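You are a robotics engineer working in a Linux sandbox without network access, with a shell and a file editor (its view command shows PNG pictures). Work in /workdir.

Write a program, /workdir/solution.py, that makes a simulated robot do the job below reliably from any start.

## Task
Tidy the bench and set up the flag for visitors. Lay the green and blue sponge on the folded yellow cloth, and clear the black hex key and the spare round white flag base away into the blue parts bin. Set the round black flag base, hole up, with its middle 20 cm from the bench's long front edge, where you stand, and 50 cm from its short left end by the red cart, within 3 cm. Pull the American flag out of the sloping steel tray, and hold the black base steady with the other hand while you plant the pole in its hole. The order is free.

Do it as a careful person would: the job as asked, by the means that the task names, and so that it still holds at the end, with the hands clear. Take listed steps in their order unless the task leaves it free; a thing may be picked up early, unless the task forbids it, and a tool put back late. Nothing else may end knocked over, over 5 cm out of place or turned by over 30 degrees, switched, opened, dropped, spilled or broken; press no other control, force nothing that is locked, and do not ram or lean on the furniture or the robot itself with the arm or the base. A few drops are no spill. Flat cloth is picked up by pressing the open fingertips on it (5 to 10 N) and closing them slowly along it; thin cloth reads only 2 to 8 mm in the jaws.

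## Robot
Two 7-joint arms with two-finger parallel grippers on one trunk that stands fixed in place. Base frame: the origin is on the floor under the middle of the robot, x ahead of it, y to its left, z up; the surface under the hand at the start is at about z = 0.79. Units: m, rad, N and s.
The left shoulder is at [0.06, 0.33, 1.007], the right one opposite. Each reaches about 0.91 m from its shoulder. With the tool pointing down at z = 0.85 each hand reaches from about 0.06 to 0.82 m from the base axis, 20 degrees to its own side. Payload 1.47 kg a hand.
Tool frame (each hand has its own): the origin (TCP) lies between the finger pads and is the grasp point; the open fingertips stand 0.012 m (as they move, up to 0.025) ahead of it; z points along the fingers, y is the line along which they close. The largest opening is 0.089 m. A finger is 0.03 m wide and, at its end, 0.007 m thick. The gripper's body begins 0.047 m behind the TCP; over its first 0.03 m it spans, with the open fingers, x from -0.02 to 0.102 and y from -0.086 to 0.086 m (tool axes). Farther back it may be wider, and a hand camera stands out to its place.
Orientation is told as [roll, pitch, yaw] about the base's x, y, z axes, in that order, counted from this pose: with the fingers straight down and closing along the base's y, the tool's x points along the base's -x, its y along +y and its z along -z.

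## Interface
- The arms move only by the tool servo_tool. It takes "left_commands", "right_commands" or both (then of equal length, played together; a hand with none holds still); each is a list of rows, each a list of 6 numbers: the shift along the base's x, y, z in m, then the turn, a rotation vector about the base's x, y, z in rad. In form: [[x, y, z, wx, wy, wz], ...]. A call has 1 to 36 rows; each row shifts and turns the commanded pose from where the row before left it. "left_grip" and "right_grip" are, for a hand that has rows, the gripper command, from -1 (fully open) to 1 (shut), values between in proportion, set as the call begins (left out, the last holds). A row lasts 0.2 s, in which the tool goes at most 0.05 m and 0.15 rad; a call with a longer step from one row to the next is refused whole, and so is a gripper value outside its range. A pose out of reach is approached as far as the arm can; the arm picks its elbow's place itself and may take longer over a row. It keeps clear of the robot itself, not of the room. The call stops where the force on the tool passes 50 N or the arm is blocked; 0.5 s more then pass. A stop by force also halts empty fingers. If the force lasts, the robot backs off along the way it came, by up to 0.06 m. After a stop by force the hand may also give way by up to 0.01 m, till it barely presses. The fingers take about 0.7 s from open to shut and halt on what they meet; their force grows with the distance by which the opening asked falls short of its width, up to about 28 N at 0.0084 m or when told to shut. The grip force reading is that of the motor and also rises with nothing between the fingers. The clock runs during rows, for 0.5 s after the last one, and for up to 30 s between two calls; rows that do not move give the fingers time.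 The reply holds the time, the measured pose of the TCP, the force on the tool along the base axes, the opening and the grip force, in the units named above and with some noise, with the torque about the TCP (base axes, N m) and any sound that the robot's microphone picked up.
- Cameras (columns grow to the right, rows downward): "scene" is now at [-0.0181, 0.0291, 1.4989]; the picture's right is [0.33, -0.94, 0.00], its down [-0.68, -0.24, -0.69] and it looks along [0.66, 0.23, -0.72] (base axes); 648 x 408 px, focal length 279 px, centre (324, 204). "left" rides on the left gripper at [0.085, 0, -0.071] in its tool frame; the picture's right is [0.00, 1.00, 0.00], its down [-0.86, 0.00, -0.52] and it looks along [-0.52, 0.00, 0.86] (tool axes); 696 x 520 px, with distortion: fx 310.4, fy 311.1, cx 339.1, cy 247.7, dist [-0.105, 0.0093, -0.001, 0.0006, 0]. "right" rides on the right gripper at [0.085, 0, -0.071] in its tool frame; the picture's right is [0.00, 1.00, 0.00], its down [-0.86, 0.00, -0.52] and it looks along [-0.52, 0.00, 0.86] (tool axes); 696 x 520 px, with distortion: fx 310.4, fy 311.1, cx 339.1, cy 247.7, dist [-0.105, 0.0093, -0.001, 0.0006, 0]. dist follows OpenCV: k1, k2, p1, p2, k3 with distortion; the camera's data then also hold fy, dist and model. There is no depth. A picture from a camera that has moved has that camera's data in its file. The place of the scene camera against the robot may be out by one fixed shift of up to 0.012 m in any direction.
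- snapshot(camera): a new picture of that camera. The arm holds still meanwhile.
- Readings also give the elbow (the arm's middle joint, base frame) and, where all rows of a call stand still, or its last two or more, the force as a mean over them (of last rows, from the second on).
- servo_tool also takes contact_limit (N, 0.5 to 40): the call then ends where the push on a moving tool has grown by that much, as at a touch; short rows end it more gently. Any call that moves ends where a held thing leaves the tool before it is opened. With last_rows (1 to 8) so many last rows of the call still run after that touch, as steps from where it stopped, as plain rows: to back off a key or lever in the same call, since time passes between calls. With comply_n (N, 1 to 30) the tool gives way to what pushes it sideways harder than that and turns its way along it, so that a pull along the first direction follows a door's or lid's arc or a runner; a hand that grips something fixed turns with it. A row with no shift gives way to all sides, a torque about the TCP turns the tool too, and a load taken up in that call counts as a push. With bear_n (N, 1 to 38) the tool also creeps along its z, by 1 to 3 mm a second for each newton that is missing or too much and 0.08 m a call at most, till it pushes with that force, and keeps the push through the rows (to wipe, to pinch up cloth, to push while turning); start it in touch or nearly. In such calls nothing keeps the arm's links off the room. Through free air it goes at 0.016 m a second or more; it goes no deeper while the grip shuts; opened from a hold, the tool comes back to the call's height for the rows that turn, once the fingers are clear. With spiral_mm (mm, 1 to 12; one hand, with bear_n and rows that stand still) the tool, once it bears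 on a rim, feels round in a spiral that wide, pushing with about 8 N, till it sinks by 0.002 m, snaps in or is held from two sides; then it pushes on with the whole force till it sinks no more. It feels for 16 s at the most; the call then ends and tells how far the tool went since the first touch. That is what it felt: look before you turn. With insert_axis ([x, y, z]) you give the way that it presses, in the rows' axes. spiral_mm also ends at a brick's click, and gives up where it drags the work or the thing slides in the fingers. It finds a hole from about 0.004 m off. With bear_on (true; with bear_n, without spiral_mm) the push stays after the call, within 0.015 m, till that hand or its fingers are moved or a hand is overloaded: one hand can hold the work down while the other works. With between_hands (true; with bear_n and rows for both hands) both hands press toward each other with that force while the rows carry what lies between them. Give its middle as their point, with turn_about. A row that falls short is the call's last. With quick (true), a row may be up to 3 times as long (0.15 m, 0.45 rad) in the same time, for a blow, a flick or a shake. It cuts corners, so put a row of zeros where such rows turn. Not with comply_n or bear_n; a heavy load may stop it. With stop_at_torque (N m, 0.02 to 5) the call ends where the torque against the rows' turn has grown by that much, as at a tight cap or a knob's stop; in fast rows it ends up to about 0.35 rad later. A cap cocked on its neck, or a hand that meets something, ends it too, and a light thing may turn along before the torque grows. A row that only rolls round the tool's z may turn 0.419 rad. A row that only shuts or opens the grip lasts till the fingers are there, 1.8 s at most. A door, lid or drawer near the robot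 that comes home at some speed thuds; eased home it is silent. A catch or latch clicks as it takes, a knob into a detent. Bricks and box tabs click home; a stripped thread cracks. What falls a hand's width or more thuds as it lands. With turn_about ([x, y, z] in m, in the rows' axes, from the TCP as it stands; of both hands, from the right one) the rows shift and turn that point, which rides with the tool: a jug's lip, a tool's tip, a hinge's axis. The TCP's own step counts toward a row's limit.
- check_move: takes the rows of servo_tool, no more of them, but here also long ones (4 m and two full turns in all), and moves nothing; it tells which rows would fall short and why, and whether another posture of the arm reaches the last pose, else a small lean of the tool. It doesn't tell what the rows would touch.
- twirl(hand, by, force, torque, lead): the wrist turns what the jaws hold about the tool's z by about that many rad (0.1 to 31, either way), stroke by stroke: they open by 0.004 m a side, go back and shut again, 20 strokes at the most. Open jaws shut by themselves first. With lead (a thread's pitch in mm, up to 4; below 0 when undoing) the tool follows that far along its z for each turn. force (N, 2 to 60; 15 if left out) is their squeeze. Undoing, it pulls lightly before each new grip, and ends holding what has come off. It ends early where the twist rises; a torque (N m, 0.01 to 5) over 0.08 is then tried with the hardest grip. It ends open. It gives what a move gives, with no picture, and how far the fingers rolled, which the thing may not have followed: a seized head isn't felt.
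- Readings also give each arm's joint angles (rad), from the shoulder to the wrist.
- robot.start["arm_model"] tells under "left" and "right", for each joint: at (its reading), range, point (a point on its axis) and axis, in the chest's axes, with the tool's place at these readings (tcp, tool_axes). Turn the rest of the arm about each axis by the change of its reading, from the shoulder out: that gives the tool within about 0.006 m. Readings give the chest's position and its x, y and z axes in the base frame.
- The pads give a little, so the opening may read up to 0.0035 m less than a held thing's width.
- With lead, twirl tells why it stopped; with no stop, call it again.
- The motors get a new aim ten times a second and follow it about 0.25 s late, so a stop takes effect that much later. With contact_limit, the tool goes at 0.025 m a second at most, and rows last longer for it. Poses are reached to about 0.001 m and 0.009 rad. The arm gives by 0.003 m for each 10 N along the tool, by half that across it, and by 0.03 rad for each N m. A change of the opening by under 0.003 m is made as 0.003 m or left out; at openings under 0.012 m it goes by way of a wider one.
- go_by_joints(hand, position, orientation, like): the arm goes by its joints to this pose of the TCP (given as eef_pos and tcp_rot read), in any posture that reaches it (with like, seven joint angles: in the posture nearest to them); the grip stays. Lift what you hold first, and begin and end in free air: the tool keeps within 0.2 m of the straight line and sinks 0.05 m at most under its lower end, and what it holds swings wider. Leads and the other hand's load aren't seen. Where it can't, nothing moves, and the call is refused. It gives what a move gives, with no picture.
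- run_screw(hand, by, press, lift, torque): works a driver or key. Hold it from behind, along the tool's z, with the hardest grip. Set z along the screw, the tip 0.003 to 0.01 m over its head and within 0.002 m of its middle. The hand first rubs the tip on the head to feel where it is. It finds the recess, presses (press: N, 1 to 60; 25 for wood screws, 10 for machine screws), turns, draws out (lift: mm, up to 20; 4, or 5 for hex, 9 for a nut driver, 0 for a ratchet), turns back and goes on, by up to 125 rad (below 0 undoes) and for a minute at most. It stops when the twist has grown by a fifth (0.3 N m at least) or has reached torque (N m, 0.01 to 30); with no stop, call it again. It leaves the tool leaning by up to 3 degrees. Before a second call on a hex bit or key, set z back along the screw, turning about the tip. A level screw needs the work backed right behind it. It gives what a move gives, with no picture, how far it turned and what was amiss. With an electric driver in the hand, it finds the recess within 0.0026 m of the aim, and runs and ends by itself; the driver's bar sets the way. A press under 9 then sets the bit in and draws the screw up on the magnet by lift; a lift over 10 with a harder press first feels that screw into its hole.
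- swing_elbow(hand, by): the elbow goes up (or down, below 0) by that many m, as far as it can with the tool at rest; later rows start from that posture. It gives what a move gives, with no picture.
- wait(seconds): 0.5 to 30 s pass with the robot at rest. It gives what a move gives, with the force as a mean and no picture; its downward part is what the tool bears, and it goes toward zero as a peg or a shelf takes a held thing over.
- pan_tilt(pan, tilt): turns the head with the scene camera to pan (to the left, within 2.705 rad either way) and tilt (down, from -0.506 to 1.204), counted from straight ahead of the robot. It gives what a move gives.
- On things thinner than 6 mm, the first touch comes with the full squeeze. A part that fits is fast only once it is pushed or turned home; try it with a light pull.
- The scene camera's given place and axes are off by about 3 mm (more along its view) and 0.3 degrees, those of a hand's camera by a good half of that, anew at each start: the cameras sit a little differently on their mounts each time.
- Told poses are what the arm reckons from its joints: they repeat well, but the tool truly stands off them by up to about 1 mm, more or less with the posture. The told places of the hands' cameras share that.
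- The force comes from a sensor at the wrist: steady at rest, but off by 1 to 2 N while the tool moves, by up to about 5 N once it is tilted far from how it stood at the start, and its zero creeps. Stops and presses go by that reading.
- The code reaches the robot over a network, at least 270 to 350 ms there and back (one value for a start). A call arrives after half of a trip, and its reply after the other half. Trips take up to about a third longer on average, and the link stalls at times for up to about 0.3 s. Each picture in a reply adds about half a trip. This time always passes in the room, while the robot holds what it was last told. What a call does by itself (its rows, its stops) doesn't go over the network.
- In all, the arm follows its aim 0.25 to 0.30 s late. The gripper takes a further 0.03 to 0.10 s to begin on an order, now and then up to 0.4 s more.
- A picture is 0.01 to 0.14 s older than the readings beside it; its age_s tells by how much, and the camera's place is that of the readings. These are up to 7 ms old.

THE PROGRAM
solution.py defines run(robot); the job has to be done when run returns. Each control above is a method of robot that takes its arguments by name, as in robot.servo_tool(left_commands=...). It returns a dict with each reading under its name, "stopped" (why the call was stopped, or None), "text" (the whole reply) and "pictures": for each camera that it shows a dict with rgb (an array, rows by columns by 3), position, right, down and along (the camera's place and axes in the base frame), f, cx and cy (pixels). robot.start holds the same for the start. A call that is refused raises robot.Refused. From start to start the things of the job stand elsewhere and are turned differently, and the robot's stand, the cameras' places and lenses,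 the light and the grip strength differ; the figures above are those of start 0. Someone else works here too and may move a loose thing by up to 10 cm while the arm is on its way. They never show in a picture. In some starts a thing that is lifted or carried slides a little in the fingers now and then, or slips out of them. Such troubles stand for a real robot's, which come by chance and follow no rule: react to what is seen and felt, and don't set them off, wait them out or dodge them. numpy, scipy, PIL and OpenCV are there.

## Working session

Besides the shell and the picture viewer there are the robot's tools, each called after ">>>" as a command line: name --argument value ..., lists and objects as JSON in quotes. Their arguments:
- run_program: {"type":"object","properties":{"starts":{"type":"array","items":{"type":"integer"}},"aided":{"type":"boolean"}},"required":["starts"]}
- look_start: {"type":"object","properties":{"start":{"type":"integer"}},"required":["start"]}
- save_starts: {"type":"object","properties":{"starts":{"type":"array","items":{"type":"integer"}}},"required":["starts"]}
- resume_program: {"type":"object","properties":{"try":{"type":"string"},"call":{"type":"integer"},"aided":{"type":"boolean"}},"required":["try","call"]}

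Start 0 reads:
time: 0.0
left_eef_pos: [0.3542, 0.2981, 1.236]
left_tcp_rot: [0.0, 0.0, 0.0]
left_ft_force: [0.0, 0.0, 0.0]
left_wrist_torque: [0.0, 0.0, 0.0]
left_width: 0.0889
left_grip_force: 0.0
left_joint angles: [1.449, -0.716, -0.635, 1.627, -0.463, 2.077, -2.438]
left_elbow: [0.0721, 0.493, 1.256]
right_eef_pos: [0.3181, -0.0396, 1.2623]
right_tcp_rot: [0.0, 0.0, 0.0]
right_ft_force: [0.0, 0.0, 0.0]
right_wrist_torque: [0.0, 0.0, 0.0]
right_width: 0.0889
right_grip_force: 0.1
right_joint angles: [0.782, -0.084, 0.056, 1.251, 0.005, 1.974, -2.3]
right_elbow: [0.077, -0.3081, 1.303]
chest position: [0.0, -0.0001, 1.0069]
chest axes: [[1.0, -0.0002, 0.0], [0.0002, 1.0, 0.0], [0.0, 0.0, 1.0]]
head pan, tilt: [0.333, 0.803]
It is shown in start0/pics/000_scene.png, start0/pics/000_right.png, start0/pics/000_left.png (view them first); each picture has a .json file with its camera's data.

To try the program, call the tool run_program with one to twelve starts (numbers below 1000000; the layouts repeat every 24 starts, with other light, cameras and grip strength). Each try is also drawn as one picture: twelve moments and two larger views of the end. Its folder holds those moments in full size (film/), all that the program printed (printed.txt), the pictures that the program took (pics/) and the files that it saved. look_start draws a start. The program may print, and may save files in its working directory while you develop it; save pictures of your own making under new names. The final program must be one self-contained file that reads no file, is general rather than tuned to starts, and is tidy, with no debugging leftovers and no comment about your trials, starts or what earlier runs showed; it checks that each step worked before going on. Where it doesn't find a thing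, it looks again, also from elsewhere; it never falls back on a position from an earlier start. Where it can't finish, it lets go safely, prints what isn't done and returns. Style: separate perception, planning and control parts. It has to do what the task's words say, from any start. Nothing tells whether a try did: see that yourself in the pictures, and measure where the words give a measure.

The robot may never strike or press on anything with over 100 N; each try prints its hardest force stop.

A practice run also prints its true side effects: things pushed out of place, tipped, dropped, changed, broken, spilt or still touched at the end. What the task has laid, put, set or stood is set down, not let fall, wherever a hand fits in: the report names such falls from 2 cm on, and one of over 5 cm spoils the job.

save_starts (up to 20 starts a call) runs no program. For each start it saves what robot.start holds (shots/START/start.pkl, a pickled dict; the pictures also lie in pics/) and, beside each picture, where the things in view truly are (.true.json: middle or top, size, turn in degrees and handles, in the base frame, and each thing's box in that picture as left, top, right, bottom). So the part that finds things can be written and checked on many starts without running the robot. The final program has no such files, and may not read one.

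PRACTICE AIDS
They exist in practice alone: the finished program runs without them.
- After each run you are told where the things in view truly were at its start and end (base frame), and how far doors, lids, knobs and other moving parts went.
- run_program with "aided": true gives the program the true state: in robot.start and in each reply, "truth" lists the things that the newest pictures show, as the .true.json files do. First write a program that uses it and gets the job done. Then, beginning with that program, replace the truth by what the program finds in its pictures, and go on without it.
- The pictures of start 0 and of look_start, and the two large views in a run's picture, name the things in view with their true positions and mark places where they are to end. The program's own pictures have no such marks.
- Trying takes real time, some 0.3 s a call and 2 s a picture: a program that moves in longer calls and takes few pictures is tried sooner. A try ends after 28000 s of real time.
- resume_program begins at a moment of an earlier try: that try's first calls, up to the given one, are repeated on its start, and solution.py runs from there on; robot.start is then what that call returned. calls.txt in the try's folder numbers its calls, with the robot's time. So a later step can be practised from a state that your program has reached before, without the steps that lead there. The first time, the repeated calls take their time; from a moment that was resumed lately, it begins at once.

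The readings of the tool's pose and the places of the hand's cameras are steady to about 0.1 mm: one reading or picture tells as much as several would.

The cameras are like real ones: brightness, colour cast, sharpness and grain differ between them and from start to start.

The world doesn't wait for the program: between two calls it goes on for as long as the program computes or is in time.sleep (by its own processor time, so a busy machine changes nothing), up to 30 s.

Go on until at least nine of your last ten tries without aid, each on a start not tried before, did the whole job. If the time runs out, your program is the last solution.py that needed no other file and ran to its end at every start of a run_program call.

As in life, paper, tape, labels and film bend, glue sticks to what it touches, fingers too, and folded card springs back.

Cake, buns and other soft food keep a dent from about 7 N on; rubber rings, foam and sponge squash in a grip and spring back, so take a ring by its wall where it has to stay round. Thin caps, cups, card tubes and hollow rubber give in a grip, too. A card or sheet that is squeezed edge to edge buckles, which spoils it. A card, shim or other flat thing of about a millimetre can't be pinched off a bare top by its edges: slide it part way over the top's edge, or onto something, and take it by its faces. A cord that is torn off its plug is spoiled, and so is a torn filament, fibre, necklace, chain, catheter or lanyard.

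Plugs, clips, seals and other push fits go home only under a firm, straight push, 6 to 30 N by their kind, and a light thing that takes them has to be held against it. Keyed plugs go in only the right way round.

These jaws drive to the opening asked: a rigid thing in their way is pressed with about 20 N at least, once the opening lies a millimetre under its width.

```bash
cd /workdir; ls -laR . | head -50; cat start0/pics/*.json; nproc; free -g; python3 -c "import cv2, scipy, numpy; print(cv2.__version__, scipy.__version__, numpy.__version__)"; pip list 2>/dev/null
```

```text
.:
total 16
drwxr-xr-x  4 agent agent 4096 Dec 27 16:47 .
drwxr-xr-x 22 root  root  4096 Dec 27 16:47 ..
drwxr-xr-x  2 agent agent 4096 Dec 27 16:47 pics
drwxr-xr-x  3 agent agent 4096 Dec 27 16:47 start0

./pics:
total 8
drwxr-xr-x 2 agent agent 4096 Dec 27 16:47 .
drwxr-xr-x 4 agent agent 4096 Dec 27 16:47 ..

./start0:
total 12
drwxr-xr-x 3 agent agent 4096 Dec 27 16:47 .
drwxr-xr-x 4 agent agent 4096 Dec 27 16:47 ..
drwxr-xr-x 2 agent agent 4096 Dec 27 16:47 pics

./start0/pics:
total 1440
drwxr-xr-x 2 agent agent   4096 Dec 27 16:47 .
drwxr-xr-x 3 agent agent   4096 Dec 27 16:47 ..
-rw-r--r-- 1 agent agent    273 Jan  1  1970 000_left.json
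-rw-r--r-- 1 agent agent 526548 Jan  1  1970 000_left.png
-rw-r--r-- 1 agent agent    273 Jan  1  1970 000_right.json
-rw-r--r-- 1 agent agent 555890 Jan  1  1970 000_right.png
-rw-r--r-- 1 agent agent    198 Jan  1  1970 000_scene.json
-rw-r--r-- 1 agent agent 366123 Jan  1  1970 000_scene.png
{"position": [0.2694, 0.2976, 1.3061], "right": [0.0012, 1.0, -0.0016], "down": [0.8564, -0.0002, 0.5163], "along": [0.5163, -0.002, -0.8564], "f": 310.4, "cx": 339.1, "cy": 247.7, "fy": 311.1, "dist": [-0.105, 0.0093, -0.001, 0.0006, 0], "model": "radial", "age_s": 0.039}{"position": [0.2324, -0.039, 1.333], "right": [0.0014, 1.0, -0.0013], "down": [0.8567, -0.0006, 0.5158], "along": [0.5158, -0.0019, -0.8567], "f": 310.4, "cx": 339.1, "cy": 247.7, "fy": 311.1, "dist": [-0.105, 0.0093, -0.001, 0.0006, 0], "model": "radial", "age_s": 0.025}{"position": [-0.0181, 0.0291, 1.4989], "right": [0.3272, -0.945, 0.0], "down": [-0.6802, -0.2355, -0.6941], "along": [0.6559, 0.2271, -0.7199], "f": 278.7, "cx": 324.0, "cy": 204.0, "age_s": 0.046}2
               total        used        free      shared  buff/cache   available
Mem:               3           0           3           0           0           3
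Swap:              0           0           0
4.12.0 1.16.1 2.3.5
```

View /workdir/start0/pics/000_scene.png

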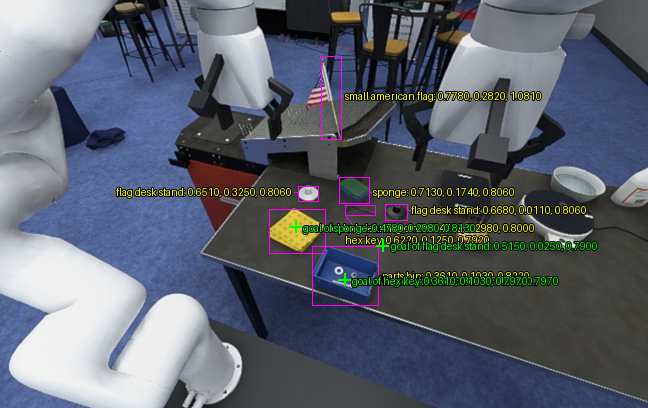

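View /workdir/start0/pics/000_right.png

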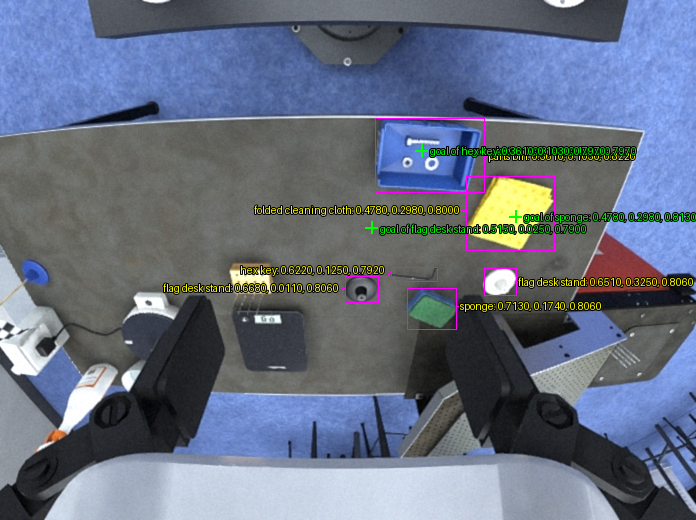

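View /workdir/start0/pics/000_left.png

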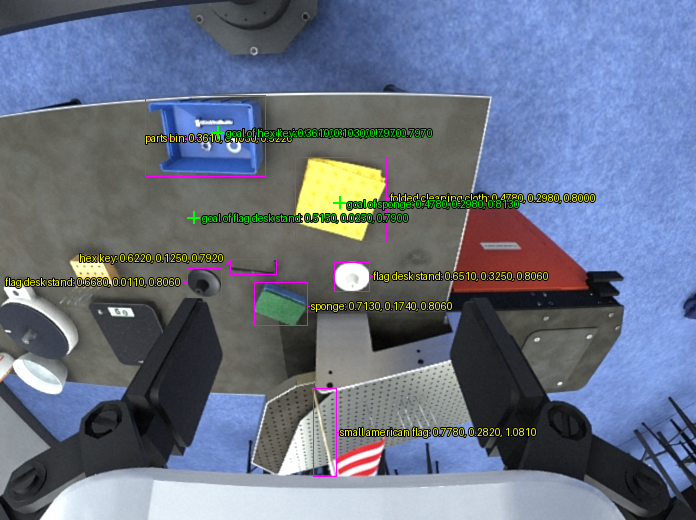

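>>> save_starts --starts '[0,1,2,3,4,5,6,7,8,9,10,11]'

```text
shots/0: start.pkl, pics/000_scene.true.json, pics/000_right.true.json, pics/000_left.true.json
shots/1: start.pkl, pics/000_scene.true.json, pics/000_right.true.json, pics/000_left.true.json
shots/2: start.pkl, pics/000_scene.true.json, pics/000_right.true.json, pics/000_left.true.json
shots/3: start.pkl, pics/000_scene.true.json, pics/000_right.true.json, pics/000_left.true.json
shots/4: start.pkl, pics/000_scene.true.json, pics/000_right.true.json, pics/000_left.true.json
shots/5: start.pkl, pics/000_scene.true.json, pics/000_right.true.json, pics/000_left.true.json
shots/6: start.pkl, pics/000_scene.true.json, pics/000_right.true.json, pics/000_left.true.json
shots/7: start.pkl, pics/000_scene.true.json, pics/000_right.true.json, pics/000_left.true.json
shots/8: start.pkl, pics/000_scene.true.json, pics/000_right.true.json, pics/000_left.true.json
shots/9: start.pkl, pics/000_scene.true.json, pics/000_right.true.json, pics/000_left.true.json
shots/10: start.pkl, pics/000_scene.true.json, pics/000_right.true.json, pics/000_left.true.json
shots/11: start.pkl, pics/000_scene.true.json, pics/000_right.true.json, pics/000_left.true.json
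```

```bash
cd /workdir; ls -R shots/0; for c in scene left right; do cat shots/0/pics/000_$c.true.json; echo; done; python3 -c "
import pickle
s=pickle.load(open('shots/0/start.pkl','rb'))
for k,v in s.items():
    if k=='pictures':
        for c,p in v.items(): print(c,{a:(b if a!='rgb' else b.shape) for a,b in p.items()})
    else: print(k,':',v)
"
```

```text
shots/0:
pics
start.pkl

shots/0/pics:
000_left.json
000_left.png
000_left.true.json
000_right.json
000_right.png
000_right.true.json
000_scene.json
000_scene.png
000_scene.true.json
{"time_s": 0.0, "things": [{"name": "sponge", "centre": [0.713, 0.174, 0.806], "corners": [[0.76, 0.2, 0.793], [0.707, 0.227, 0.807], [0.666, 0.148, 0.819], [0.719, 0.12, 0.793]], "top_z": 0.822, "box": [339, 177, 369, 203]}, {"name": "folded cleaning cloth", "centre": [0.478, 0.298, 0.8], "size": [0.136, 0.136, 0.02], "yaw": -106.0, "tilt": 0, "foot_top_z": [0.789, 0.811], "box": [269, 209, 325, 253]}, {"name": "flag desk stand", "centre": [0.668, 0.011, 0.806], "size": [0.072, 0.072, 0.032], "yaw": 26.0, "tilt": 0, "foot_top_z": [0.79, 0.822], "box": [385, 204, 407, 220]}, {"name": "demo bench", "top": [0.69, -0.16, 0.79], "size": [1.36, 0.74], "yaw": -90.0}, {"name": "small american flag", "centre": [0.778, 0.282, 1.081], "size": [0.008, 0.008, 0.278], "yaw": 124.0, "tilt": 15, "foot_top_z": [0.945, 1.217], "box": [321, 56, 341, 139]}, {"name": "black stand's hole", "top": [0.668, 0.011, 0.797], "size": [0.006, 0.006], "yaw": 26.0}, {"name": "flag desk stand", "centre": [0.651, 0.325, 0.806], "size": [0.072, 0.072, 0.032], "yaw": -115.0, "tilt": 0, "foot_top_z": [0.79, 0.822], "box": [298, 186, 318, 201]}, {"name": "parts bin", "centre": [0.361, 0.103, 0.822], "size": [0.1, 0.15, 0.065], "yaw": -3.0, "tilt": 0, "foot_top_z": [0.79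, 0.855], "handles": [[0.357, 0.031, 0.822]], "box": [312, 246, 378, 305]}, {"name": "hex key", "centre": [0.622, 0.125, 0.792], "size": [0.095, 0.036, 0.005], "yaw": 82.0, "tilt": 0, "foot_top_z": [0.79, 0.795], "handles": [[0.636, 0.113, 0.792]], "box": [345, 205, 375, 215]}]}
{"time_s": 0.0, "things": [{"name": "sponge", "centre": [0.713, 0.174, 0.806], "corners": [[0.76, 0.2, 0.793], [0.707, 0.227, 0.807], [0.666, 0.148, 0.819], [0.719, 0.12, 0.793]], "top_z": 0.822, "box": [254, 282, 307, 325]}, {"name": "folded cleaning cloth", "centre": [0.478, 0.298, 0.8], "size": [0.136, 0.136, 0.02], "yaw": -106.0, "tilt": 0, "foot_top_z": [0.789, 0.811], "box": [295, 157, 386, 241]}, {"name": "flag desk stand", "centre": [0.668, 0.011, 0.806], "size": [0.072, 0.072, 0.032], "yaw": 26.0, "tilt": 0, "foot_top_z": [0.79, 0.822], "box": [187, 268, 221, 297]}, {"name": "demo bench", "top": [0.69, -0.16, 0.79], "size": [1.36, 0.74], "yaw": -90.0}, {"name": "small american flag", "centre": [0.778, 0.282, 1.081], "size": [0.008, 0.008, 0.278], "yaw": 124.0, "tilt": 15, "foot_top_z": [0.945, 1.217], "box": [313, 388, 336, 476]}, {"name": "black stand's hole", "top": [0.668, 0.011, 0.797], "size": [0.006, 0.006], "yaw": 26.0}, {"name": "flag desk stand", "centre": [0.651, 0.325, 0.806], "size": [0.072, 0.072, 0.032], "yaw": -115.0, "tilt": 0, "foot_top_z": [0.79, 0.822], "box": [334, 262, 369, 291]}, {"name": "parts bin", "centre": [0.361, 0.103, 0.822], "size": [0.1, 0.15, 0.065], "yaw": -3.0, "tilt": 0, "foot_top_z": [0.79, 0.855], "handles": [[0.357, 0.031, 0.822]], "box": [145, 95, 265, 176]}, {"name": "hex key", "centre": [0.622, 0.125, 0.792], "size": [0.095, 0.036, 0.005], "yaw": 82.0, "tilt": 0, "foot_top_z": [0.79, 0.795], "handles": [[0.636, 0.113, 0.792]], "box": [230, 259, 276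, 274]}]}
{"time_s": 0.0, "things": [{"name": "sponge", "centre": [0.713, 0.174, 0.806], "corners": [[0.76, 0.2, 0.793], [0.707, 0.227, 0.807], [0.666, 0.148, 0.819], [0.719, 0.12, 0.793]], "top_z": 0.822, "box": [407, 288, 456, 329]}, {"name": "folded cleaning cloth", "centre": [0.478, 0.298, 0.8], "size": [0.136, 0.136, 0.02], "yaw": -106.0, "tilt": 0, "foot_top_z": [0.789, 0.811], "box": [466, 176, 554, 250]}, {"name": "flag desk stand", "centre": [0.668, 0.011, 0.806], "size": [0.072, 0.072, 0.032], "yaw": 26.0, "tilt": 0, "foot_top_z": [0.79, 0.822], "box": [345, 276, 378, 302]}, {"name": "demo bench", "top": [0.69, -0.16, 0.79], "size": [1.36, 0.74], "yaw": -90.0}, {"name": "small american flag", "centre": [0.778, 0.282, 1.081], "size": [0.008, 0.008, 0.278], "yaw": 124.0, "tilt": 15, "foot_top_z": [0.945, 1.217]}, {"name": "black stand's hole", "top": [0.668, 0.011, 0.797], "size": [0.006, 0.006], "yaw": 26.0}, {"name": "flag desk stand", "centre": [0.651, 0.325, 0.806], "size": [0.072, 0.072, 0.032], "yaw": -115.0, "tilt": 0, "foot_top_z": [0.79, 0.822], "box": [484, 268, 516, 295]}, {"name": "parts bin", "centre": [0.361, 0.103, 0.822], "size": [0.1, 0.15, 0.065], "yaw": -3.0, "tilt": 0, "foot_top_z": [0.79, 0.855], "handles": [[0.357, 0.031, 0.822]], "box": [375, 118, 484, 192]}, {"name": "hex key", "centre": [0.622, 0.125, 0.792], "size": [0.095, 0.036, 0.005], "yaw": 82.0, "tilt": 0, "foot_top_z": [0.79, 0.795], "handles": [[0.636, 0.113, 0.792]], "box": [391, 267, 437, 281]}]}
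stopped : None
text : time: 0.0
left_eef_pos: [0.3542, 0.2981, 1.236]
left_tcp_rot: [0.0, 0.0, 0.0]
left_ft_force: [0.0, 0.0, 0.0]
left_wrist_torque: [0.0, 0.0, 0.0]
left_width: 0.0889
left_grip_force: 0.0
left_joint angles: [1.449, -0.716, -0.635, 1.627, -0.463, 2.077, -2.438]
left_elbow: [0.0721, 0.493, 1.256]
right_eef_pos: [0.3181, -0.0396, 1.2623]
right_tcp_rot: [0.0, 0.0, 0.0]
right_ft_force: [0.0, 0.0, 0.0]
right_wrist_torque: [0.0, 0.0, 0.0]
right_width: 0.0889
right_grip_force: 0.1
right_joint angles: [0.782, -0.084, 0.056, 1.251, 0.005, 1.974, -2.3]
right_elbow: [0.077, -0.3081, 1.303]
chest position: [0.0, -0.0001, 1.0069]
chest axes: [[1.0, -0.0002, 0.0], [0.0002, 1.0, 0.0], [0.0, 0.0, 1.0]]
head pan, tilt: [0.333, 0.803]
time : 0.0
left_eef_pos : [0.3542, 0.2981, 1.236]
left_tcp_rot : [0.0, 0.0, 0.0]
left_ft_force : [0.0, 0.0, 0.0]
left_wrist_torque : [0.0, 0.0, 0.0]
left_width : 0.0889
left_grip_force : 0.0
left_joint angles : [1.449, -0.716, -0.635, 1.627, -0.463, 2.077, -2.438]
left_elbow : [0.0721, 0.493, 1.256]
right_eef_pos : [0.3181, -0.0396, 1.2623]
right_tcp_rot : [0.0, 0.0, 0.0]
right_ft_force : [0.0, 0.0, 0.0]
right_wrist_torque : [0.0, 0.0, 0.0]
right_width : 0.0889
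right_grip_force : 0.1
right_joint angles : [0.782, -0.084, 0.056, 1.251, 0.005, 1.974, -2.3]
right_elbow : [0.077, -0.3081, 1.303]
chest position : [0.0, -0.0001, 1.0069]
chest axes : [[1.0, -0.0002, 0.0], [0.0002, 1.0, 0.0], [0.0, 0.0, 1.0]]
head pan, tilt : [0.333, 0.803]
scene {'position': array([-0.0181,  0.0291,  1.4989]), 'right': array([ 0.3272, -0.945 ,  0.    ]), 'down': array([-0.6802, -0.2355, -0.6941]), 'along': array([ 0.6559,  0.2271, -0.7199]), 'f': 278.7, 'cx': 324.0, 'cy': 204.0, 'age_s': 0.046, 'rgb': (408, 648, 3)}
right {'position': array([ 0.2324, -0.039 ,  1.333 ]), 'right': array([ 0.0014,  1.    , -0.0013]), 'down': array([ 8.567e-01, -6.000e-04,  5.158e-01]), 'along': array([ 0.5158, -0.0019, -0.8567]), 'f': 310.4, 'cx': 339.1, 'cy': 247.7, 'fy': 311.1, 'dist': array([-0.105 ,  0.0093, -0.001 ,  0.0006,  0.    ]), 'model': 'radial', 'age_s': 0.025, 'rgb': (520, 696, 3)}
left {'position': array([0.2694, 0.2976, 1.3061]), 'right': array([ 0.0012,  1.    , -0.0016]), 'down': array([ 8.564e-01, -2.000e-04,  5.163e-01]), 'along': array([ 0.5163, -0.002 , -0.8564]), 'f': 310.4, 'cx': 339.1, 'cy': 247.7, 'fy': 311.1, 'dist': array([-0.105 ,  0.0093, -0.001 ,  0.0006,  0.    ]), 'model': 'radial', 'age_s': 0.039, 'rgb': (520, 696, 3)}
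arm_model : {'left': {'at': [1.44897, -0.71593, -0.6353, 1.62612, -0.46199, 2.07781, -2.43753], 'range': [[-3.05433, 3.05433], [-2.02458, 2.05949], [-3.05433, 3.05433], [-0.05236, 3.15905], [-3.05433, 3.05433], [-1.65806, 3.10669], [-3.05433, 3.05433]], 'point': [[0.06, 0.33, 0.0], [0.06, 0.33, 0.0], [0.0366, 0.5209, 0.2211], [0.0714, 0.493, 0.2488], [0.2963, 0.3473, 0.4758], [0.2963, 0.3473, 0.4758], [0.3542, 0.2981, 0.3788]], 'axis': [[0.0, 0.0, -1.0], [0.9926, 0.1215, 0.0], [0.0797, -0.6515, -0.7545], [0.7446, 0.5422, -0.3895], [-0.6662, 0.566, -0.4857], [0.6474, 0.7622, 0.0002], [-0.0003, -0.0001, 1.0]], 'slides': [False, False, False, False, False, False, False], 'tcp': [0.3543, 0.2981, 0.229], 'tool_axes': [[-1.0, 0.0, -0.0003], [0.0, 1.0, 0.0001], [0.0003, 0.0001, -1.0]]}, 'right': {'at': [0.78278, -0.08395, 0.0555, 1.25158, 0.00524, 1.97362, -2.30104], 'range': [[-3.05433, 3.05433], [-2.02458, 2.05949], [-3.05433, 3.05433], [-0.05236, 3.15905], [-3.05433, 3.05433], [-1.65806, 3.10669], [-3.05433, 3.05433]], 'point': [[0.06, -0.33, 0.0], [0.06, -0.33, 0.0], [0.0426, -0.3473, 0.292], [0.0775, -0.3084, 0.2964], [0.2672, -0.0962, 0.502], [0.2672, -0.0962, 0.502], [0.318, -0.0396, 0.405]], 'axis': [[0.0, 0.0, 1.0], [-0.7053, 0.709, 0.0], [-0.0595, -0.0592, 0.9965], [-0.7433, 0.6689, -0.0047], [0.6139, 0.685, 0.3923], [-0.7447, 0.6674, 0.0001], [0.0001, 0.0003, -1.0]], 'slides': [False, False, False, False, False, False, False], 'tcp': [0.318, -0.0395, 0.2552], 'tool_axes': [[-1.0, 0.0004, -0.0001], [0.0004, 1.0, 0.0003], [0.0001, 0.0003, -1.0]]}}
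```

```bash
cd /workdir; python3 -c "
import pickle,json
import numpy as np
for s in range(12):
    st=pickle.load(open(f'shots/{s}/start.pkl','rb'))
    print('--',s,st['left_eef_pos'],st['right_eef_pos'],st['left_tcp_rot'],st['right_tcp_rot'],st['head pan, tilt'],st['chest position'], st['pictures']['scene']['f'],st['pictures']['left']['f'])
    T={}
    for c in ['scene','left','right']:
        for t in json.load(open(f'shots/{s}/pics/000_{c}.true.json'))['things']:
            T[(t['name'],str(t.get('centre',t.get('top'))))]=t
    for k,t in sorted(T.items()):
        print('   ',t['name'],t.get('centre',t.get('top')),t.get('size'),t.get('yaw'),t.get('tilt'),t.get('foot_top_z'),t.get('handles',''),t.get('corners',''))
"
python3 -c "
from PIL import Image
for c in ['scene','left','right']:
  for h in range(2):
    ims=[Image.open(f'/workdir/shots/{s}/pics/000_{c}.png') for s in range(h*6,h*6+6)]
    w,hh=ims[0].size
    M=Image.new('RGB',(w*3,hh*2))
    for i,im in enumerate(ims): M.paste(im,((i%3)*w,(i//3)*hh))
    M.save(f'/tmp/m_{c}{h}.png')
"
```

```text
-- 0 [0.3542, 0.2981, 1.236] [0.3181, -0.0396, 1.2623] [0.0, 0.0, 0.0] [0.0, 0.0, 0.0] [0.333, 0.803] [0.0, -0.0001, 1.0069] 278.7 310.4
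    black stand's hole [0.668, 0.011, 0.797] [0.006, 0.006] 26.0 None None  
    demo bench [0.69, -0.16, 0.79] [1.36, 0.74] -90.0 None None  
    flag desk stand [0.651, 0.325, 0.806] [0.072, 0.072, 0.032] -115.0 0 [0.79, 0.822]  
    flag desk stand [0.668, 0.011, 0.806] [0.072, 0.072, 0.032] 26.0 0 [0.79, 0.822]  
    folded cleaning cloth [0.478, 0.298, 0.8] [0.136, 0.136, 0.02] -106.0 0 [0.789, 0.811]  
    hex key [0.622, 0.125, 0.792] [0.095, 0.036, 0.005] 82.0 0 [0.79, 0.795] [[0.636, 0.113, 0.792]] 
    parts bin [0.361, 0.103, 0.822] [0.1, 0.15, 0.065] -3.0 0 [0.79, 0.855] [[0.357, 0.031, 0.822]] 
    small american flag [0.778, 0.282, 1.081] [0.008, 0.008, 0.278] 124.0 15 [0.945, 1.217]  
    sponge [0.713, 0.174, 0.806] None None None None  [[0.76, 0.2, 0.793], [0.707, 0.227, 0.807], [0.666, 0.148, 0.819], [0.719, 0.12, 0.793]]
-- 1 [0.3603, 0.1536, 1.2476] [0.3761, -0.111, 1.2045] [0.002, -0.002, -0.004] [0.001, 0.0, -0.002] [0.473, 0.747] [0.0001, -0.0004, 1.0069] 265.9 310.4
    black stand's hole [0.644, -0.125, 0.797] [0.006, 0.006] 175.0 None None  
    bolt [0.381, -0.154, 0.803] [0.058, 0.02, 0.017] -170.0 0 [0.794, 0.811]  
    demo bench [0.69, -0.26, 0.79] [1.36, 0.74] -90.0 None None  
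    flag desk stand [0.644, -0.125, 0.806] [0.072, 0.072, 0.032] 175.0 0 [0.79, 0.822]  
    flag desk stand [0.661, 0.286, 0.806] [0.072, 0.072, 0.032] -117.0 0 [0.79, 0.822]  
    folded cleaning cloth [0.442, 0.288, 0.8] [0.136, 0.136, 0.02] 21.0 0 [0.789, 0.811]  
    hex key [0.502, 0.089, 0.792] [0.095, 0.036, 0.005] 34.0 0 [0.79, 0.795] [[0.503, 0.071, 0.792]] 
    nut [0.394, -0.114, 0.798] [0.019, 0.016, 0.008] -170.0 0 [0.794, 0.802]  
    parts bin [0.378, -0.139, 0.822] [0.1, 0.15, 0.065] 100.0 0 [0.79, 0.855] [[0.449, -0.126, 0.822]] 
    small american flag [0.778, 0.182, 1.081] [0.008, 0.008, 0.278] 124.0 15 [0.945, 1.217]  
    sponge [0.764, 0.03, 0.806] None None None None  [[0.817, 0.021, 0.807], [0.793, 0.076, 0.793], [0.711, 0.039, 0.793], [0.735, -0.016, 0.793]]
    washer [0.349, -0.122, 0.795] [0.024, 0.024, 0.003] -170.0 0 [0.794, 0.797]  
-- 2 [0.2314, 0.3162, 1.3135] [0.3162, 0.0514, 1.2037] [-0.002, 0.002, 0.0] [0.0, 0.0, 0.0] [0.052, 0.791] [-0.0002, 0.0, 1.0071] 305.8 310.4
    black stand's hole [0.514, 0.139, 0.797] [0.006, 0.006] 178.0 None None  
    demo bench [0.59, 0.04, 0.79] [1.36, 0.74] -90.0 None None  
    flag desk stand [0.514, 0.139, 0.806] [0.072, 0.072, 0.032] 178.0 0 [0.79, 0.822]  
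    flag desk stand [0.542, 0.59, 0.806] [0.072, 0.072, 0.032] 16.0 0 [0.79, 0.822]  
    folded cleaning cloth [0.396, 0.611, 0.8] [0.136, 0.136, 0.02] -44.0 0 [0.789, 0.811]  
    hex key [0.539, 0.44, 0.792] [0.095, 0.036, 0.005] 49.0 0 [0.79, 0.795] [[0.544, 0.423, 0.792]] 
    locating pin [0.548, 0.0, 0.845] [0.005, 0.005, 0.097] -90.0 0 [0.796, 0.893]  
    locating pin [0.548, 0.018, 0.845] [0.005, 0.005, 0.097] -90.0 0 [0.796, 0.893]  
    parts bin [0.298, 0.402, 0.822] [0.1, 0.15, 0.065] 107.0 0 [0.79, 0.855] [[0.367, 0.423, 0.822]] 
    small american flag [0.678, 0.482, 1.081] [0.008, 0.008, 0.278] 124.0 15 [0.945, 1.217]  
    sponge [0.746, 0.301, 0.806] None None None None  [[0.798, 0.288, 0.819], [0.778, 0.344, 0.793], [0.694, 0.314, 0.793], [0.714, 0.258, 0.807]]
-- 3 [0.3473, 0.1808, 1.2342] [0.3827, -0.0811, 1.2031] [0.002, 0.002, 0.0] [-0.002, 0.003, 0.0] [0.225, 0.799] [0.0001, 0.0, 1.0068] 286.2 310.4
    black stand's hole [0.659, -0.134, 0.797] [0.006, 0.006] -98.0 None None  
    bolt [0.384, -0.119, 0.803] [0.058, 0.02, 0.017] -10.0 0 [0.794, 0.811]  
    demo bench [0.69, -0.26, 0.79] [1.36, 0.74] -90.0 None None  
    flag desk stand [0.634, 0.204, 0.806] [0.072, 0.072, 0.032] 108.0 0 [0.79, 0.822]  
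    flag desk stand [0.659, -0.134, 0.806] [0.072, 0.072, 0.032] -98.0 0 [0.79, 0.822]  
    folded cleaning cloth [0.376, 0.312, 0.8] [0.136, 0.136, 0.02] 99.0 0 [0.789, 0.811]  
    hex key [0.446, 0.13, 0.792] [0.095, 0.036, 0.005] 1.0 0 [0.79, 0.795] [[0.437, 0.115, 0.792]] 
    nut [0.357, -0.152, 0.798] [0.019, 0.016, 0.008] -10.0 0 [0.794, 0.802]  
    parts bin [0.381, -0.134, 0.822] [0.1, 0.15, 0.065] -100.0 0 [0.79, 0.855] [[0.31, -0.121, 0.822]] 
    small american flag [0.778, 0.182, 1.081] [0.008, 0.008, 0.278] 124.0 15 [0.945, 1.217]  
    sponge [0.727, 0.075, 0.806] None None None None  [[0.778, 0.057, 0.793], [0.724, 0.129, 0.793], [0.676, 0.093, 0.793], [0.73, 0.021, 0.807]]
    washer [0.402, -0.16, 0.795] [0.024, 0.024, 0.003] -10.0 0 [0.794, 0.797]  
-- 4 [0.3, 0.3523, 1.2602] [0.342, -0.4122, 1.2042] [0.0, 0.0, -0.002] [-0.002, 0.0, 0.0] [-0.01, 0.864] [-0.0001, 0.0001, 1.0069] 285.6 310.4
    black stand's hole [0.668, 0.124, 0.797] [0.006, 0.006] 108.0 None None  
    demo bench [0.74, -0.01, 0.79] [1.36, 0.74] -90.0 None None  
    flag desk stand [0.659, 0.533, 0.806] [0.072, 0.072, 0.032] -128.0 0 [0.79, 0.822]  
    flag desk stand [0.668, 0.124, 0.806] [0.072, 0.072, 0.032] 108.0 0 [0.79, 0.822]  
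    folded cleaning cloth [0.435, 0.469, 0.8] [0.136, 0.136, 0.02] 15.0 0 [0.789, 0.811]  
    hex key [0.628, 0.398, 0.792] [0.095, 0.036, 0.005] 97.0 0 [0.79, 0.795] [[0.644, 0.39, 0.792]] 
    parts bin [0.433, 0.309, 0.822] [0.1, 0.15, 0.065] 91.0 0 [0.79, 0.855] [[0.505, 0.31, 0.822]] 
    small american flag [0.828, 0.432, 1.081] [0.008, 0.008, 0.278] 124.0 15 [0.945, 1.217]  
    sponge [0.759, 0.254, 0.806] None None None None  [[0.797, 0.215, 0.793], [0.78, 0.304, 0.793], [0.721, 0.292, 0.807], [0.738, 0.204, 0.819]]
-- 5 [0.2588, 0.2947, 1.2805] [0.3446, -0.4028, 1.2043] [0.002, -0.002, 0.004] [0.0, 0.0, 0.0] [-0.026, 0.934] [-0.0001, -0.0, 1.0071] 318.5 310.4
    black stand's hole [0.615, 0.18, 0.797] [0.006, 0.006] -90.0 None None  
    demo bench [0.64, -0.01, 0.79] [1.36, 0.74] -90.0 None None  
    flag cloth [0.626, -0.608, 0.968] None None None None  [[0.66, -0.585, 0.889], [0.615, -0.561, 0.943], [0.585, -0.623, 0.949], [0.667, -0.673, 0.94]]
    flag desk stand [0.585, 0.483, 0.806] [0.072, 0.072, 0.032] 170.0 0 [0.79, 0.822]  
    flag desk stand [0.615, 0.18, 0.806] [0.072, 0.072, 0.032] -90.0 0 [0.79, 0.822]  
    folded cleaning cloth [0.32, 0.571, 0.8] [0.136, 0.136, 0.02] -135.0 0 [0.789, 0.811]  
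    hex key [0.475, 0.512, 0.792] [0.095, 0.036, 0.005] -124.0 0 [0.79, 0.795] [[0.468, 0.528, 0.792]] 
    parts bin [0.338, 0.239, 0.822] [0.1, 0.15, 0.065] 159.0 0 [0.79, 0.855] [[0.364, 0.306, 0.822]] 
    small american flag [0.728, 0.432, 1.081] [0.008, 0.008, 0.278] 124.0 15 [0.945, 1.217]  
    small checkered flag [0.584, -0.627, 0.937] [0.008, 0.008, 0.278] 90.0 2 [0.798, 1.076]  
    sponge [0.801, 0.194, 0.806] None None None None  [[0.85, 0.171, 0.819], [0.841, 0.23, 0.793], [0.752, 0.217, 0.793], [0.761, 0.158, 0.807]]
-- 6 [0.287, 0.2664, 1.2475] [0.3204, -0.0167, 1.2034] [0.0, 0.0, 0.002] [-0.001, 0.0, 0.0] [0.312, 0.831] [0.0001, 0.0002, 1.007] 246.5 310.4
    black stand's hole [0.636, 0.053, 0.797] [0.006, 0.006] 107.0 None None  
    bolt [0.386, 0.147, 0.803] [0.058, 0.02, 0.017] -127.0 0 [0.794, 0.811]  
    demo bench [0.69, -0.16, 0.79] [1.36, 0.74] -90.0 None None  
    flag desk stand [0.636, 0.053, 0.806] [0.072, 0.072, 0.032] 107.0 0 [0.79, 0.822]  
    flag desk stand [0.664, 0.318, 0.806] [0.072, 0.072, 0.032] -55.0 0 [0.79, 0.822]  
    folded cleaning cloth [0.459, 0.422, 0.8] [0.136, 0.136, 0.02] -150.0 0 [0.789, 0.811]  
    hex key [0.512, 0.24, 0.792] [0.095, 0.036, 0.005] -91.0 0 [0.79, 0.795] [[0.497, 0.25, 0.792]] 
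    parts bin [0.374, 0.156, 0.822] [0.1, 0.15, 0.065] 143.0 0 [0.79, 0.855] [[0.417, 0.214, 0.822]] 
    small american flag [0.778, 0.282, 1.081] [0.008, 0.008, 0.278] 124.0 15 [0.945, 1.217]  
    sponge [0.605, 0.168, 0.806] None None None None  [[0.648, 0.2, 0.819], [0.592, 0.22, 0.793], [0.562, 0.136, 0.793], [0.619, 0.116, 0.807]]
    washer [0.341, 0.149, 0.795] [0.024, 0.024, 0.003] -127.0 0 [0.794, 0.797]  
-- 7 [0.3106, 0.2385, 1.2335] [0.3879, -0.0523, 1.2473] [0.002, 0.0, 0.0] [0.002, 0.0, 0.0] [0.445, 0.827] [0.0, -0.0001, 1.007] 310.6 310.4
    black stand's hole [0.693, -0.032, 0.797] [0.006, 0.006] -90.0 None None  
    demo bench [0.69, -0.16, 0.79] [1.36, 0.74] -90.0 None None  
    flag desk stand [0.682, 0.376, 0.806] [0.072, 0.072, 0.032] 116.0 0 [0.79, 0.822]  
    flag desk stand [0.693, -0.032, 0.806] [0.072, 0.072, 0.032] -90.0 0 [0.79, 0.822]  
    folded cleaning cloth [0.401, 0.459, 0.8] [0.136, 0.136, 0.02] 130.0 0 [0.789, 0.811]  
    hex key [0.403, 0.304, 0.792] [0.095, 0.036, 0.005] 95.0 0 [0.79, 0.795] [[0.419, 0.296, 0.792]] 
    parts bin [0.368, 0.019, 0.822] [0.1, 0.15, 0.065] 11.0 0 [0.79, 0.855] [[0.382, -0.052, 0.822]] 
    small american flag [0.778, 0.282, 1.081] [0.008, 0.008, 0.278] 124.0 15 [0.945, 1.217]  
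    sponge [0.519, -0.001, 0.806] None None None None  [[0.554, 0.04, 0.807], [0.494, 0.047, 0.793], [0.485, -0.043, 0.793], [0.544, -0.049, 0.793]]
-- 8 [0.2782, 0.1591, 1.318] [0.3616, -0.1497, 1.204] [0.0, 0.0, 0.0] [-0.002, 0.0, 0.0] [0.105, 0.768] [0.0001, 0.0001, 1.007] 272.0 310.4
    black stand's hole [0.64, -0.162, 0.797] [0.006, 0.006] -66.0 None None  
    bolt [0.361, -0.091, 0.803] [0.058, 0.02, 0.017] 98.0 0 [0.794, 0.811]  
    demo bench [0.69, -0.26, 0.79] [1.36, 0.74] -90.0 None None  
    flag desk stand [0.639, 0.269, 0.806] [0.072, 0.072, 0.032] 9.0 0 [0.79, 0.822]  
    flag desk stand [0.64, -0.162, 0.806] [0.072, 0.072, 0.032] -66.0 0 [0.79, 0.822]  
    folded cleaning cloth [0.381, 0.254, 0.8] [0.136, 0.136, 0.02] 37.0 0 [0.789, 0.811]  
    hex key [0.718, 0.137, 0.792] [0.095, 0.036, 0.005] 162.0 0 [0.79, 0.795] [[0.732, 0.148, 0.792]] 
    nut [0.4, -0.106, 0.798] [0.019, 0.016, 0.008] 98.0 0 [0.794, 0.802]  
    parts bin [0.376, -0.089, 0.822] [0.1, 0.15, 0.065] 8.0 0 [0.79, 0.855] [[0.386, -0.16, 0.822]] 
    small american flag [0.778, 0.182, 1.081] [0.008, 0.008, 0.278] 124.0 15 [0.945, 1.217]  
    sponge [0.772, -0.124, 0.806] None None None None  [[0.815, -0.092, 0.793], [0.759, -0.072, 0.807], [0.729, -0.156, 0.819], [0.785, -0.176, 0.807]]
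    washer [0.394, -0.061, 0.795] [0.024, 0.024, 0.003] 98.0 0 [0.794, 0.797]  
-- 9 [0.2749, 0.1642, 1.2926] [0.3845, -0.0754, 1.2045] [0.0, 0.0, 0.0] [0.002, 0.0, -0.002] [0.03, 0.724] [0.0001, -0.0, 1.007] 276.5 310.4
    black stand's hole [0.613, -0.084, 0.797] [0.006, 0.006] -87.0 None None  
    bolt [0.347, -0.16, 0.803] [0.058, 0.02, 0.017] 27.0 0 [0.794, 0.811]  
    demo bench [0.64, -0.21, 0.79] [1.36, 0.74] -90.0 None None  
    flag desk stand [0.58, 0.252, 0.806] [0.072, 0.072, 0.032] -90.0 0 [0.79, 0.822]  
    flag desk stand [0.613, -0.084, 0.806] [0.072, 0.072, 0.032] -87.0 0 [0.79, 0.822]  
    folded cleaning cloth [0.533, 0.395, 0.8] [0.136, 0.136, 0.02] -147.0 0 [0.789, 0.811]  
    hex key [0.37, 0.24, 0.792] [0.095, 0.036, 0.005] 73.0 0 [0.79, 0.795] [[0.382, 0.226, 0.792]] 
    nut [0.346, -0.202, 0.798] [0.019, 0.016, 0.008] 27.0 0 [0.794, 0.802]  
    parts bin [0.354, -0.173, 0.822] [0.1, 0.15, 0.065] -63.0 0 [0.79, 0.855] [[0.29, -0.206, 0.822]] 
    small american flag [0.728, 0.232, 1.081] [0.008, 0.008, 0.278] 124.0 15 [0.945, 1.217]  
    sponge [0.783, 0.025, 0.806] None None None None  [[0.836, 0.018, 0.793], [0.769, 0.077, 0.793], [0.73, 0.032, 0.793], [0.797, -0.027, 0.807]]
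    washer [0.386, -0.181, 0.795] [0.024, 0.024, 0.003] 27.0 0 [0.794, 0.797]  
-- 10 [0.3303, 0.2099, 1.2864] [0.3843, -0.076, 1.204] [0.0, 0.0, -0.002] [0.0, 0.0, 0.0] [0.244, 0.744] [-0.0002, -0.0, 1.0068] 283.9 310.4
    black stand's hole [0.747, -0.161, 0.797] [0.006, 0.006] -82.0 None None  
    bolt [0.49, -0.049, 0.803] [0.058, 0.02, 0.017] 86.0 0 [0.794, 0.811]  
    demo bench [0.79, -0.26, 0.79] [1.36, 0.74] -90.0 None None  
    flag desk stand [0.747, -0.161, 0.806] [0.072, 0.072, 0.032] -82.0 0 [0.79, 0.822]  
    flag desk stand [0.784, 0.282, 0.806] [0.072, 0.072, 0.032] 85.0 0 [0.79, 0.822]  
    folded cleaning cloth [0.52, 0.355, 0.8] [0.136, 0.136, 0.02] -28.0 0 [0.789, 0.811]  
    hex key [0.637, 0.077, 0.792] [0.095, 0.036, 0.005] -90.0 0 [0.79, 0.795] [[0.622, 0.086, 0.792]] 
    nut [0.525, -0.072, 0.798] [0.019, 0.016, 0.008] 86.0 0 [0.794, 0.802]  
    parts bin [0.505, -0.05, 0.822] [0.1, 0.15, 0.065] -4.0 0 [0.79, 0.855] [[0.5, -0.122, 0.822]] 
    small american flag [0.878, 0.182, 1.081] [0.008, 0.008, 0.278] 124.0 15 [0.945, 1.217]  
    sponge [0.811, 0.125, 0.806] None None None None  [[0.863, 0.136, 0.819], [0.821, 0.178, 0.819], [0.758, 0.114, 0.807], [0.801, 0.072, 0.819]]
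    washer [0.529, -0.027, 0.795] [0.024, 0.024, 0.003] 86.0 0 [0.794, 0.797]  
-- 11 [0.2729, 0.1685, 1.2968] [0.3134, -0.0677, 1.2369] [0.0, 0.0, 0.0] [0.0, 0.0, 0.0] [0.415, 0.812] [-0.0002, 0.0003, 1.007] 296.0 310.4
    black stand's hole [0.562, 0.082, 0.797] [0.006, 0.006] 74.0 None None  
    bolt [0.306, -0.1, 0.803] [0.058, 0.02, 0.017] 127.0 0 [0.794, 0.811]  
    demo bench [0.64, -0.21, 0.79] [1.36, 0.74] -90.0 None None  
    flag desk stand [0.562, 0.082, 0.806] [0.072, 0.072, 0.032] 74.0 0 [0.79, 0.822]  
    flag desk stand [0.607, 0.329, 0.806] [0.072, 0.072, 0.032] 49.0 0 [0.79, 0.822]  
    folded cleaning cloth [0.4, 0.344, 0.8] [0.136, 0.136, 0.02] 58.0 0 [0.789, 0.811]  
    hex key [0.662, 0.03, 0.792] [0.095, 0.036, 0.005] -61.0 0 [0.79, 0.795] [[0.644, 0.031, 0.792]] 
    nut [0.348, -0.094, 0.798] [0.019, 0.016, 0.008] 127.0 0 [0.794, 0.802]  
    parts bin [0.318, -0.091, 0.822] [0.1, 0.15, 0.065] 37.0 0 [0.79, 0.855] [[0.361, -0.149, 0.822]] 
    small american flag [0.728, 0.232, 1.081] [0.008, 0.008, 0.278] 124.0 15 [0.945, 1.217]  
    sponge [0.572, -0.157, 0.806] None None None None  [[0.623, -0.176, 0.793], [0.608, -0.117, 0.807], [0.521, -0.139, 0.819], [0.536, -0.197, 0.793]]
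    washer [0.321, -0.058, 0.795] [0.024, 0.024, 0.003] 127.0 0 [0.794, 0.797]  
```

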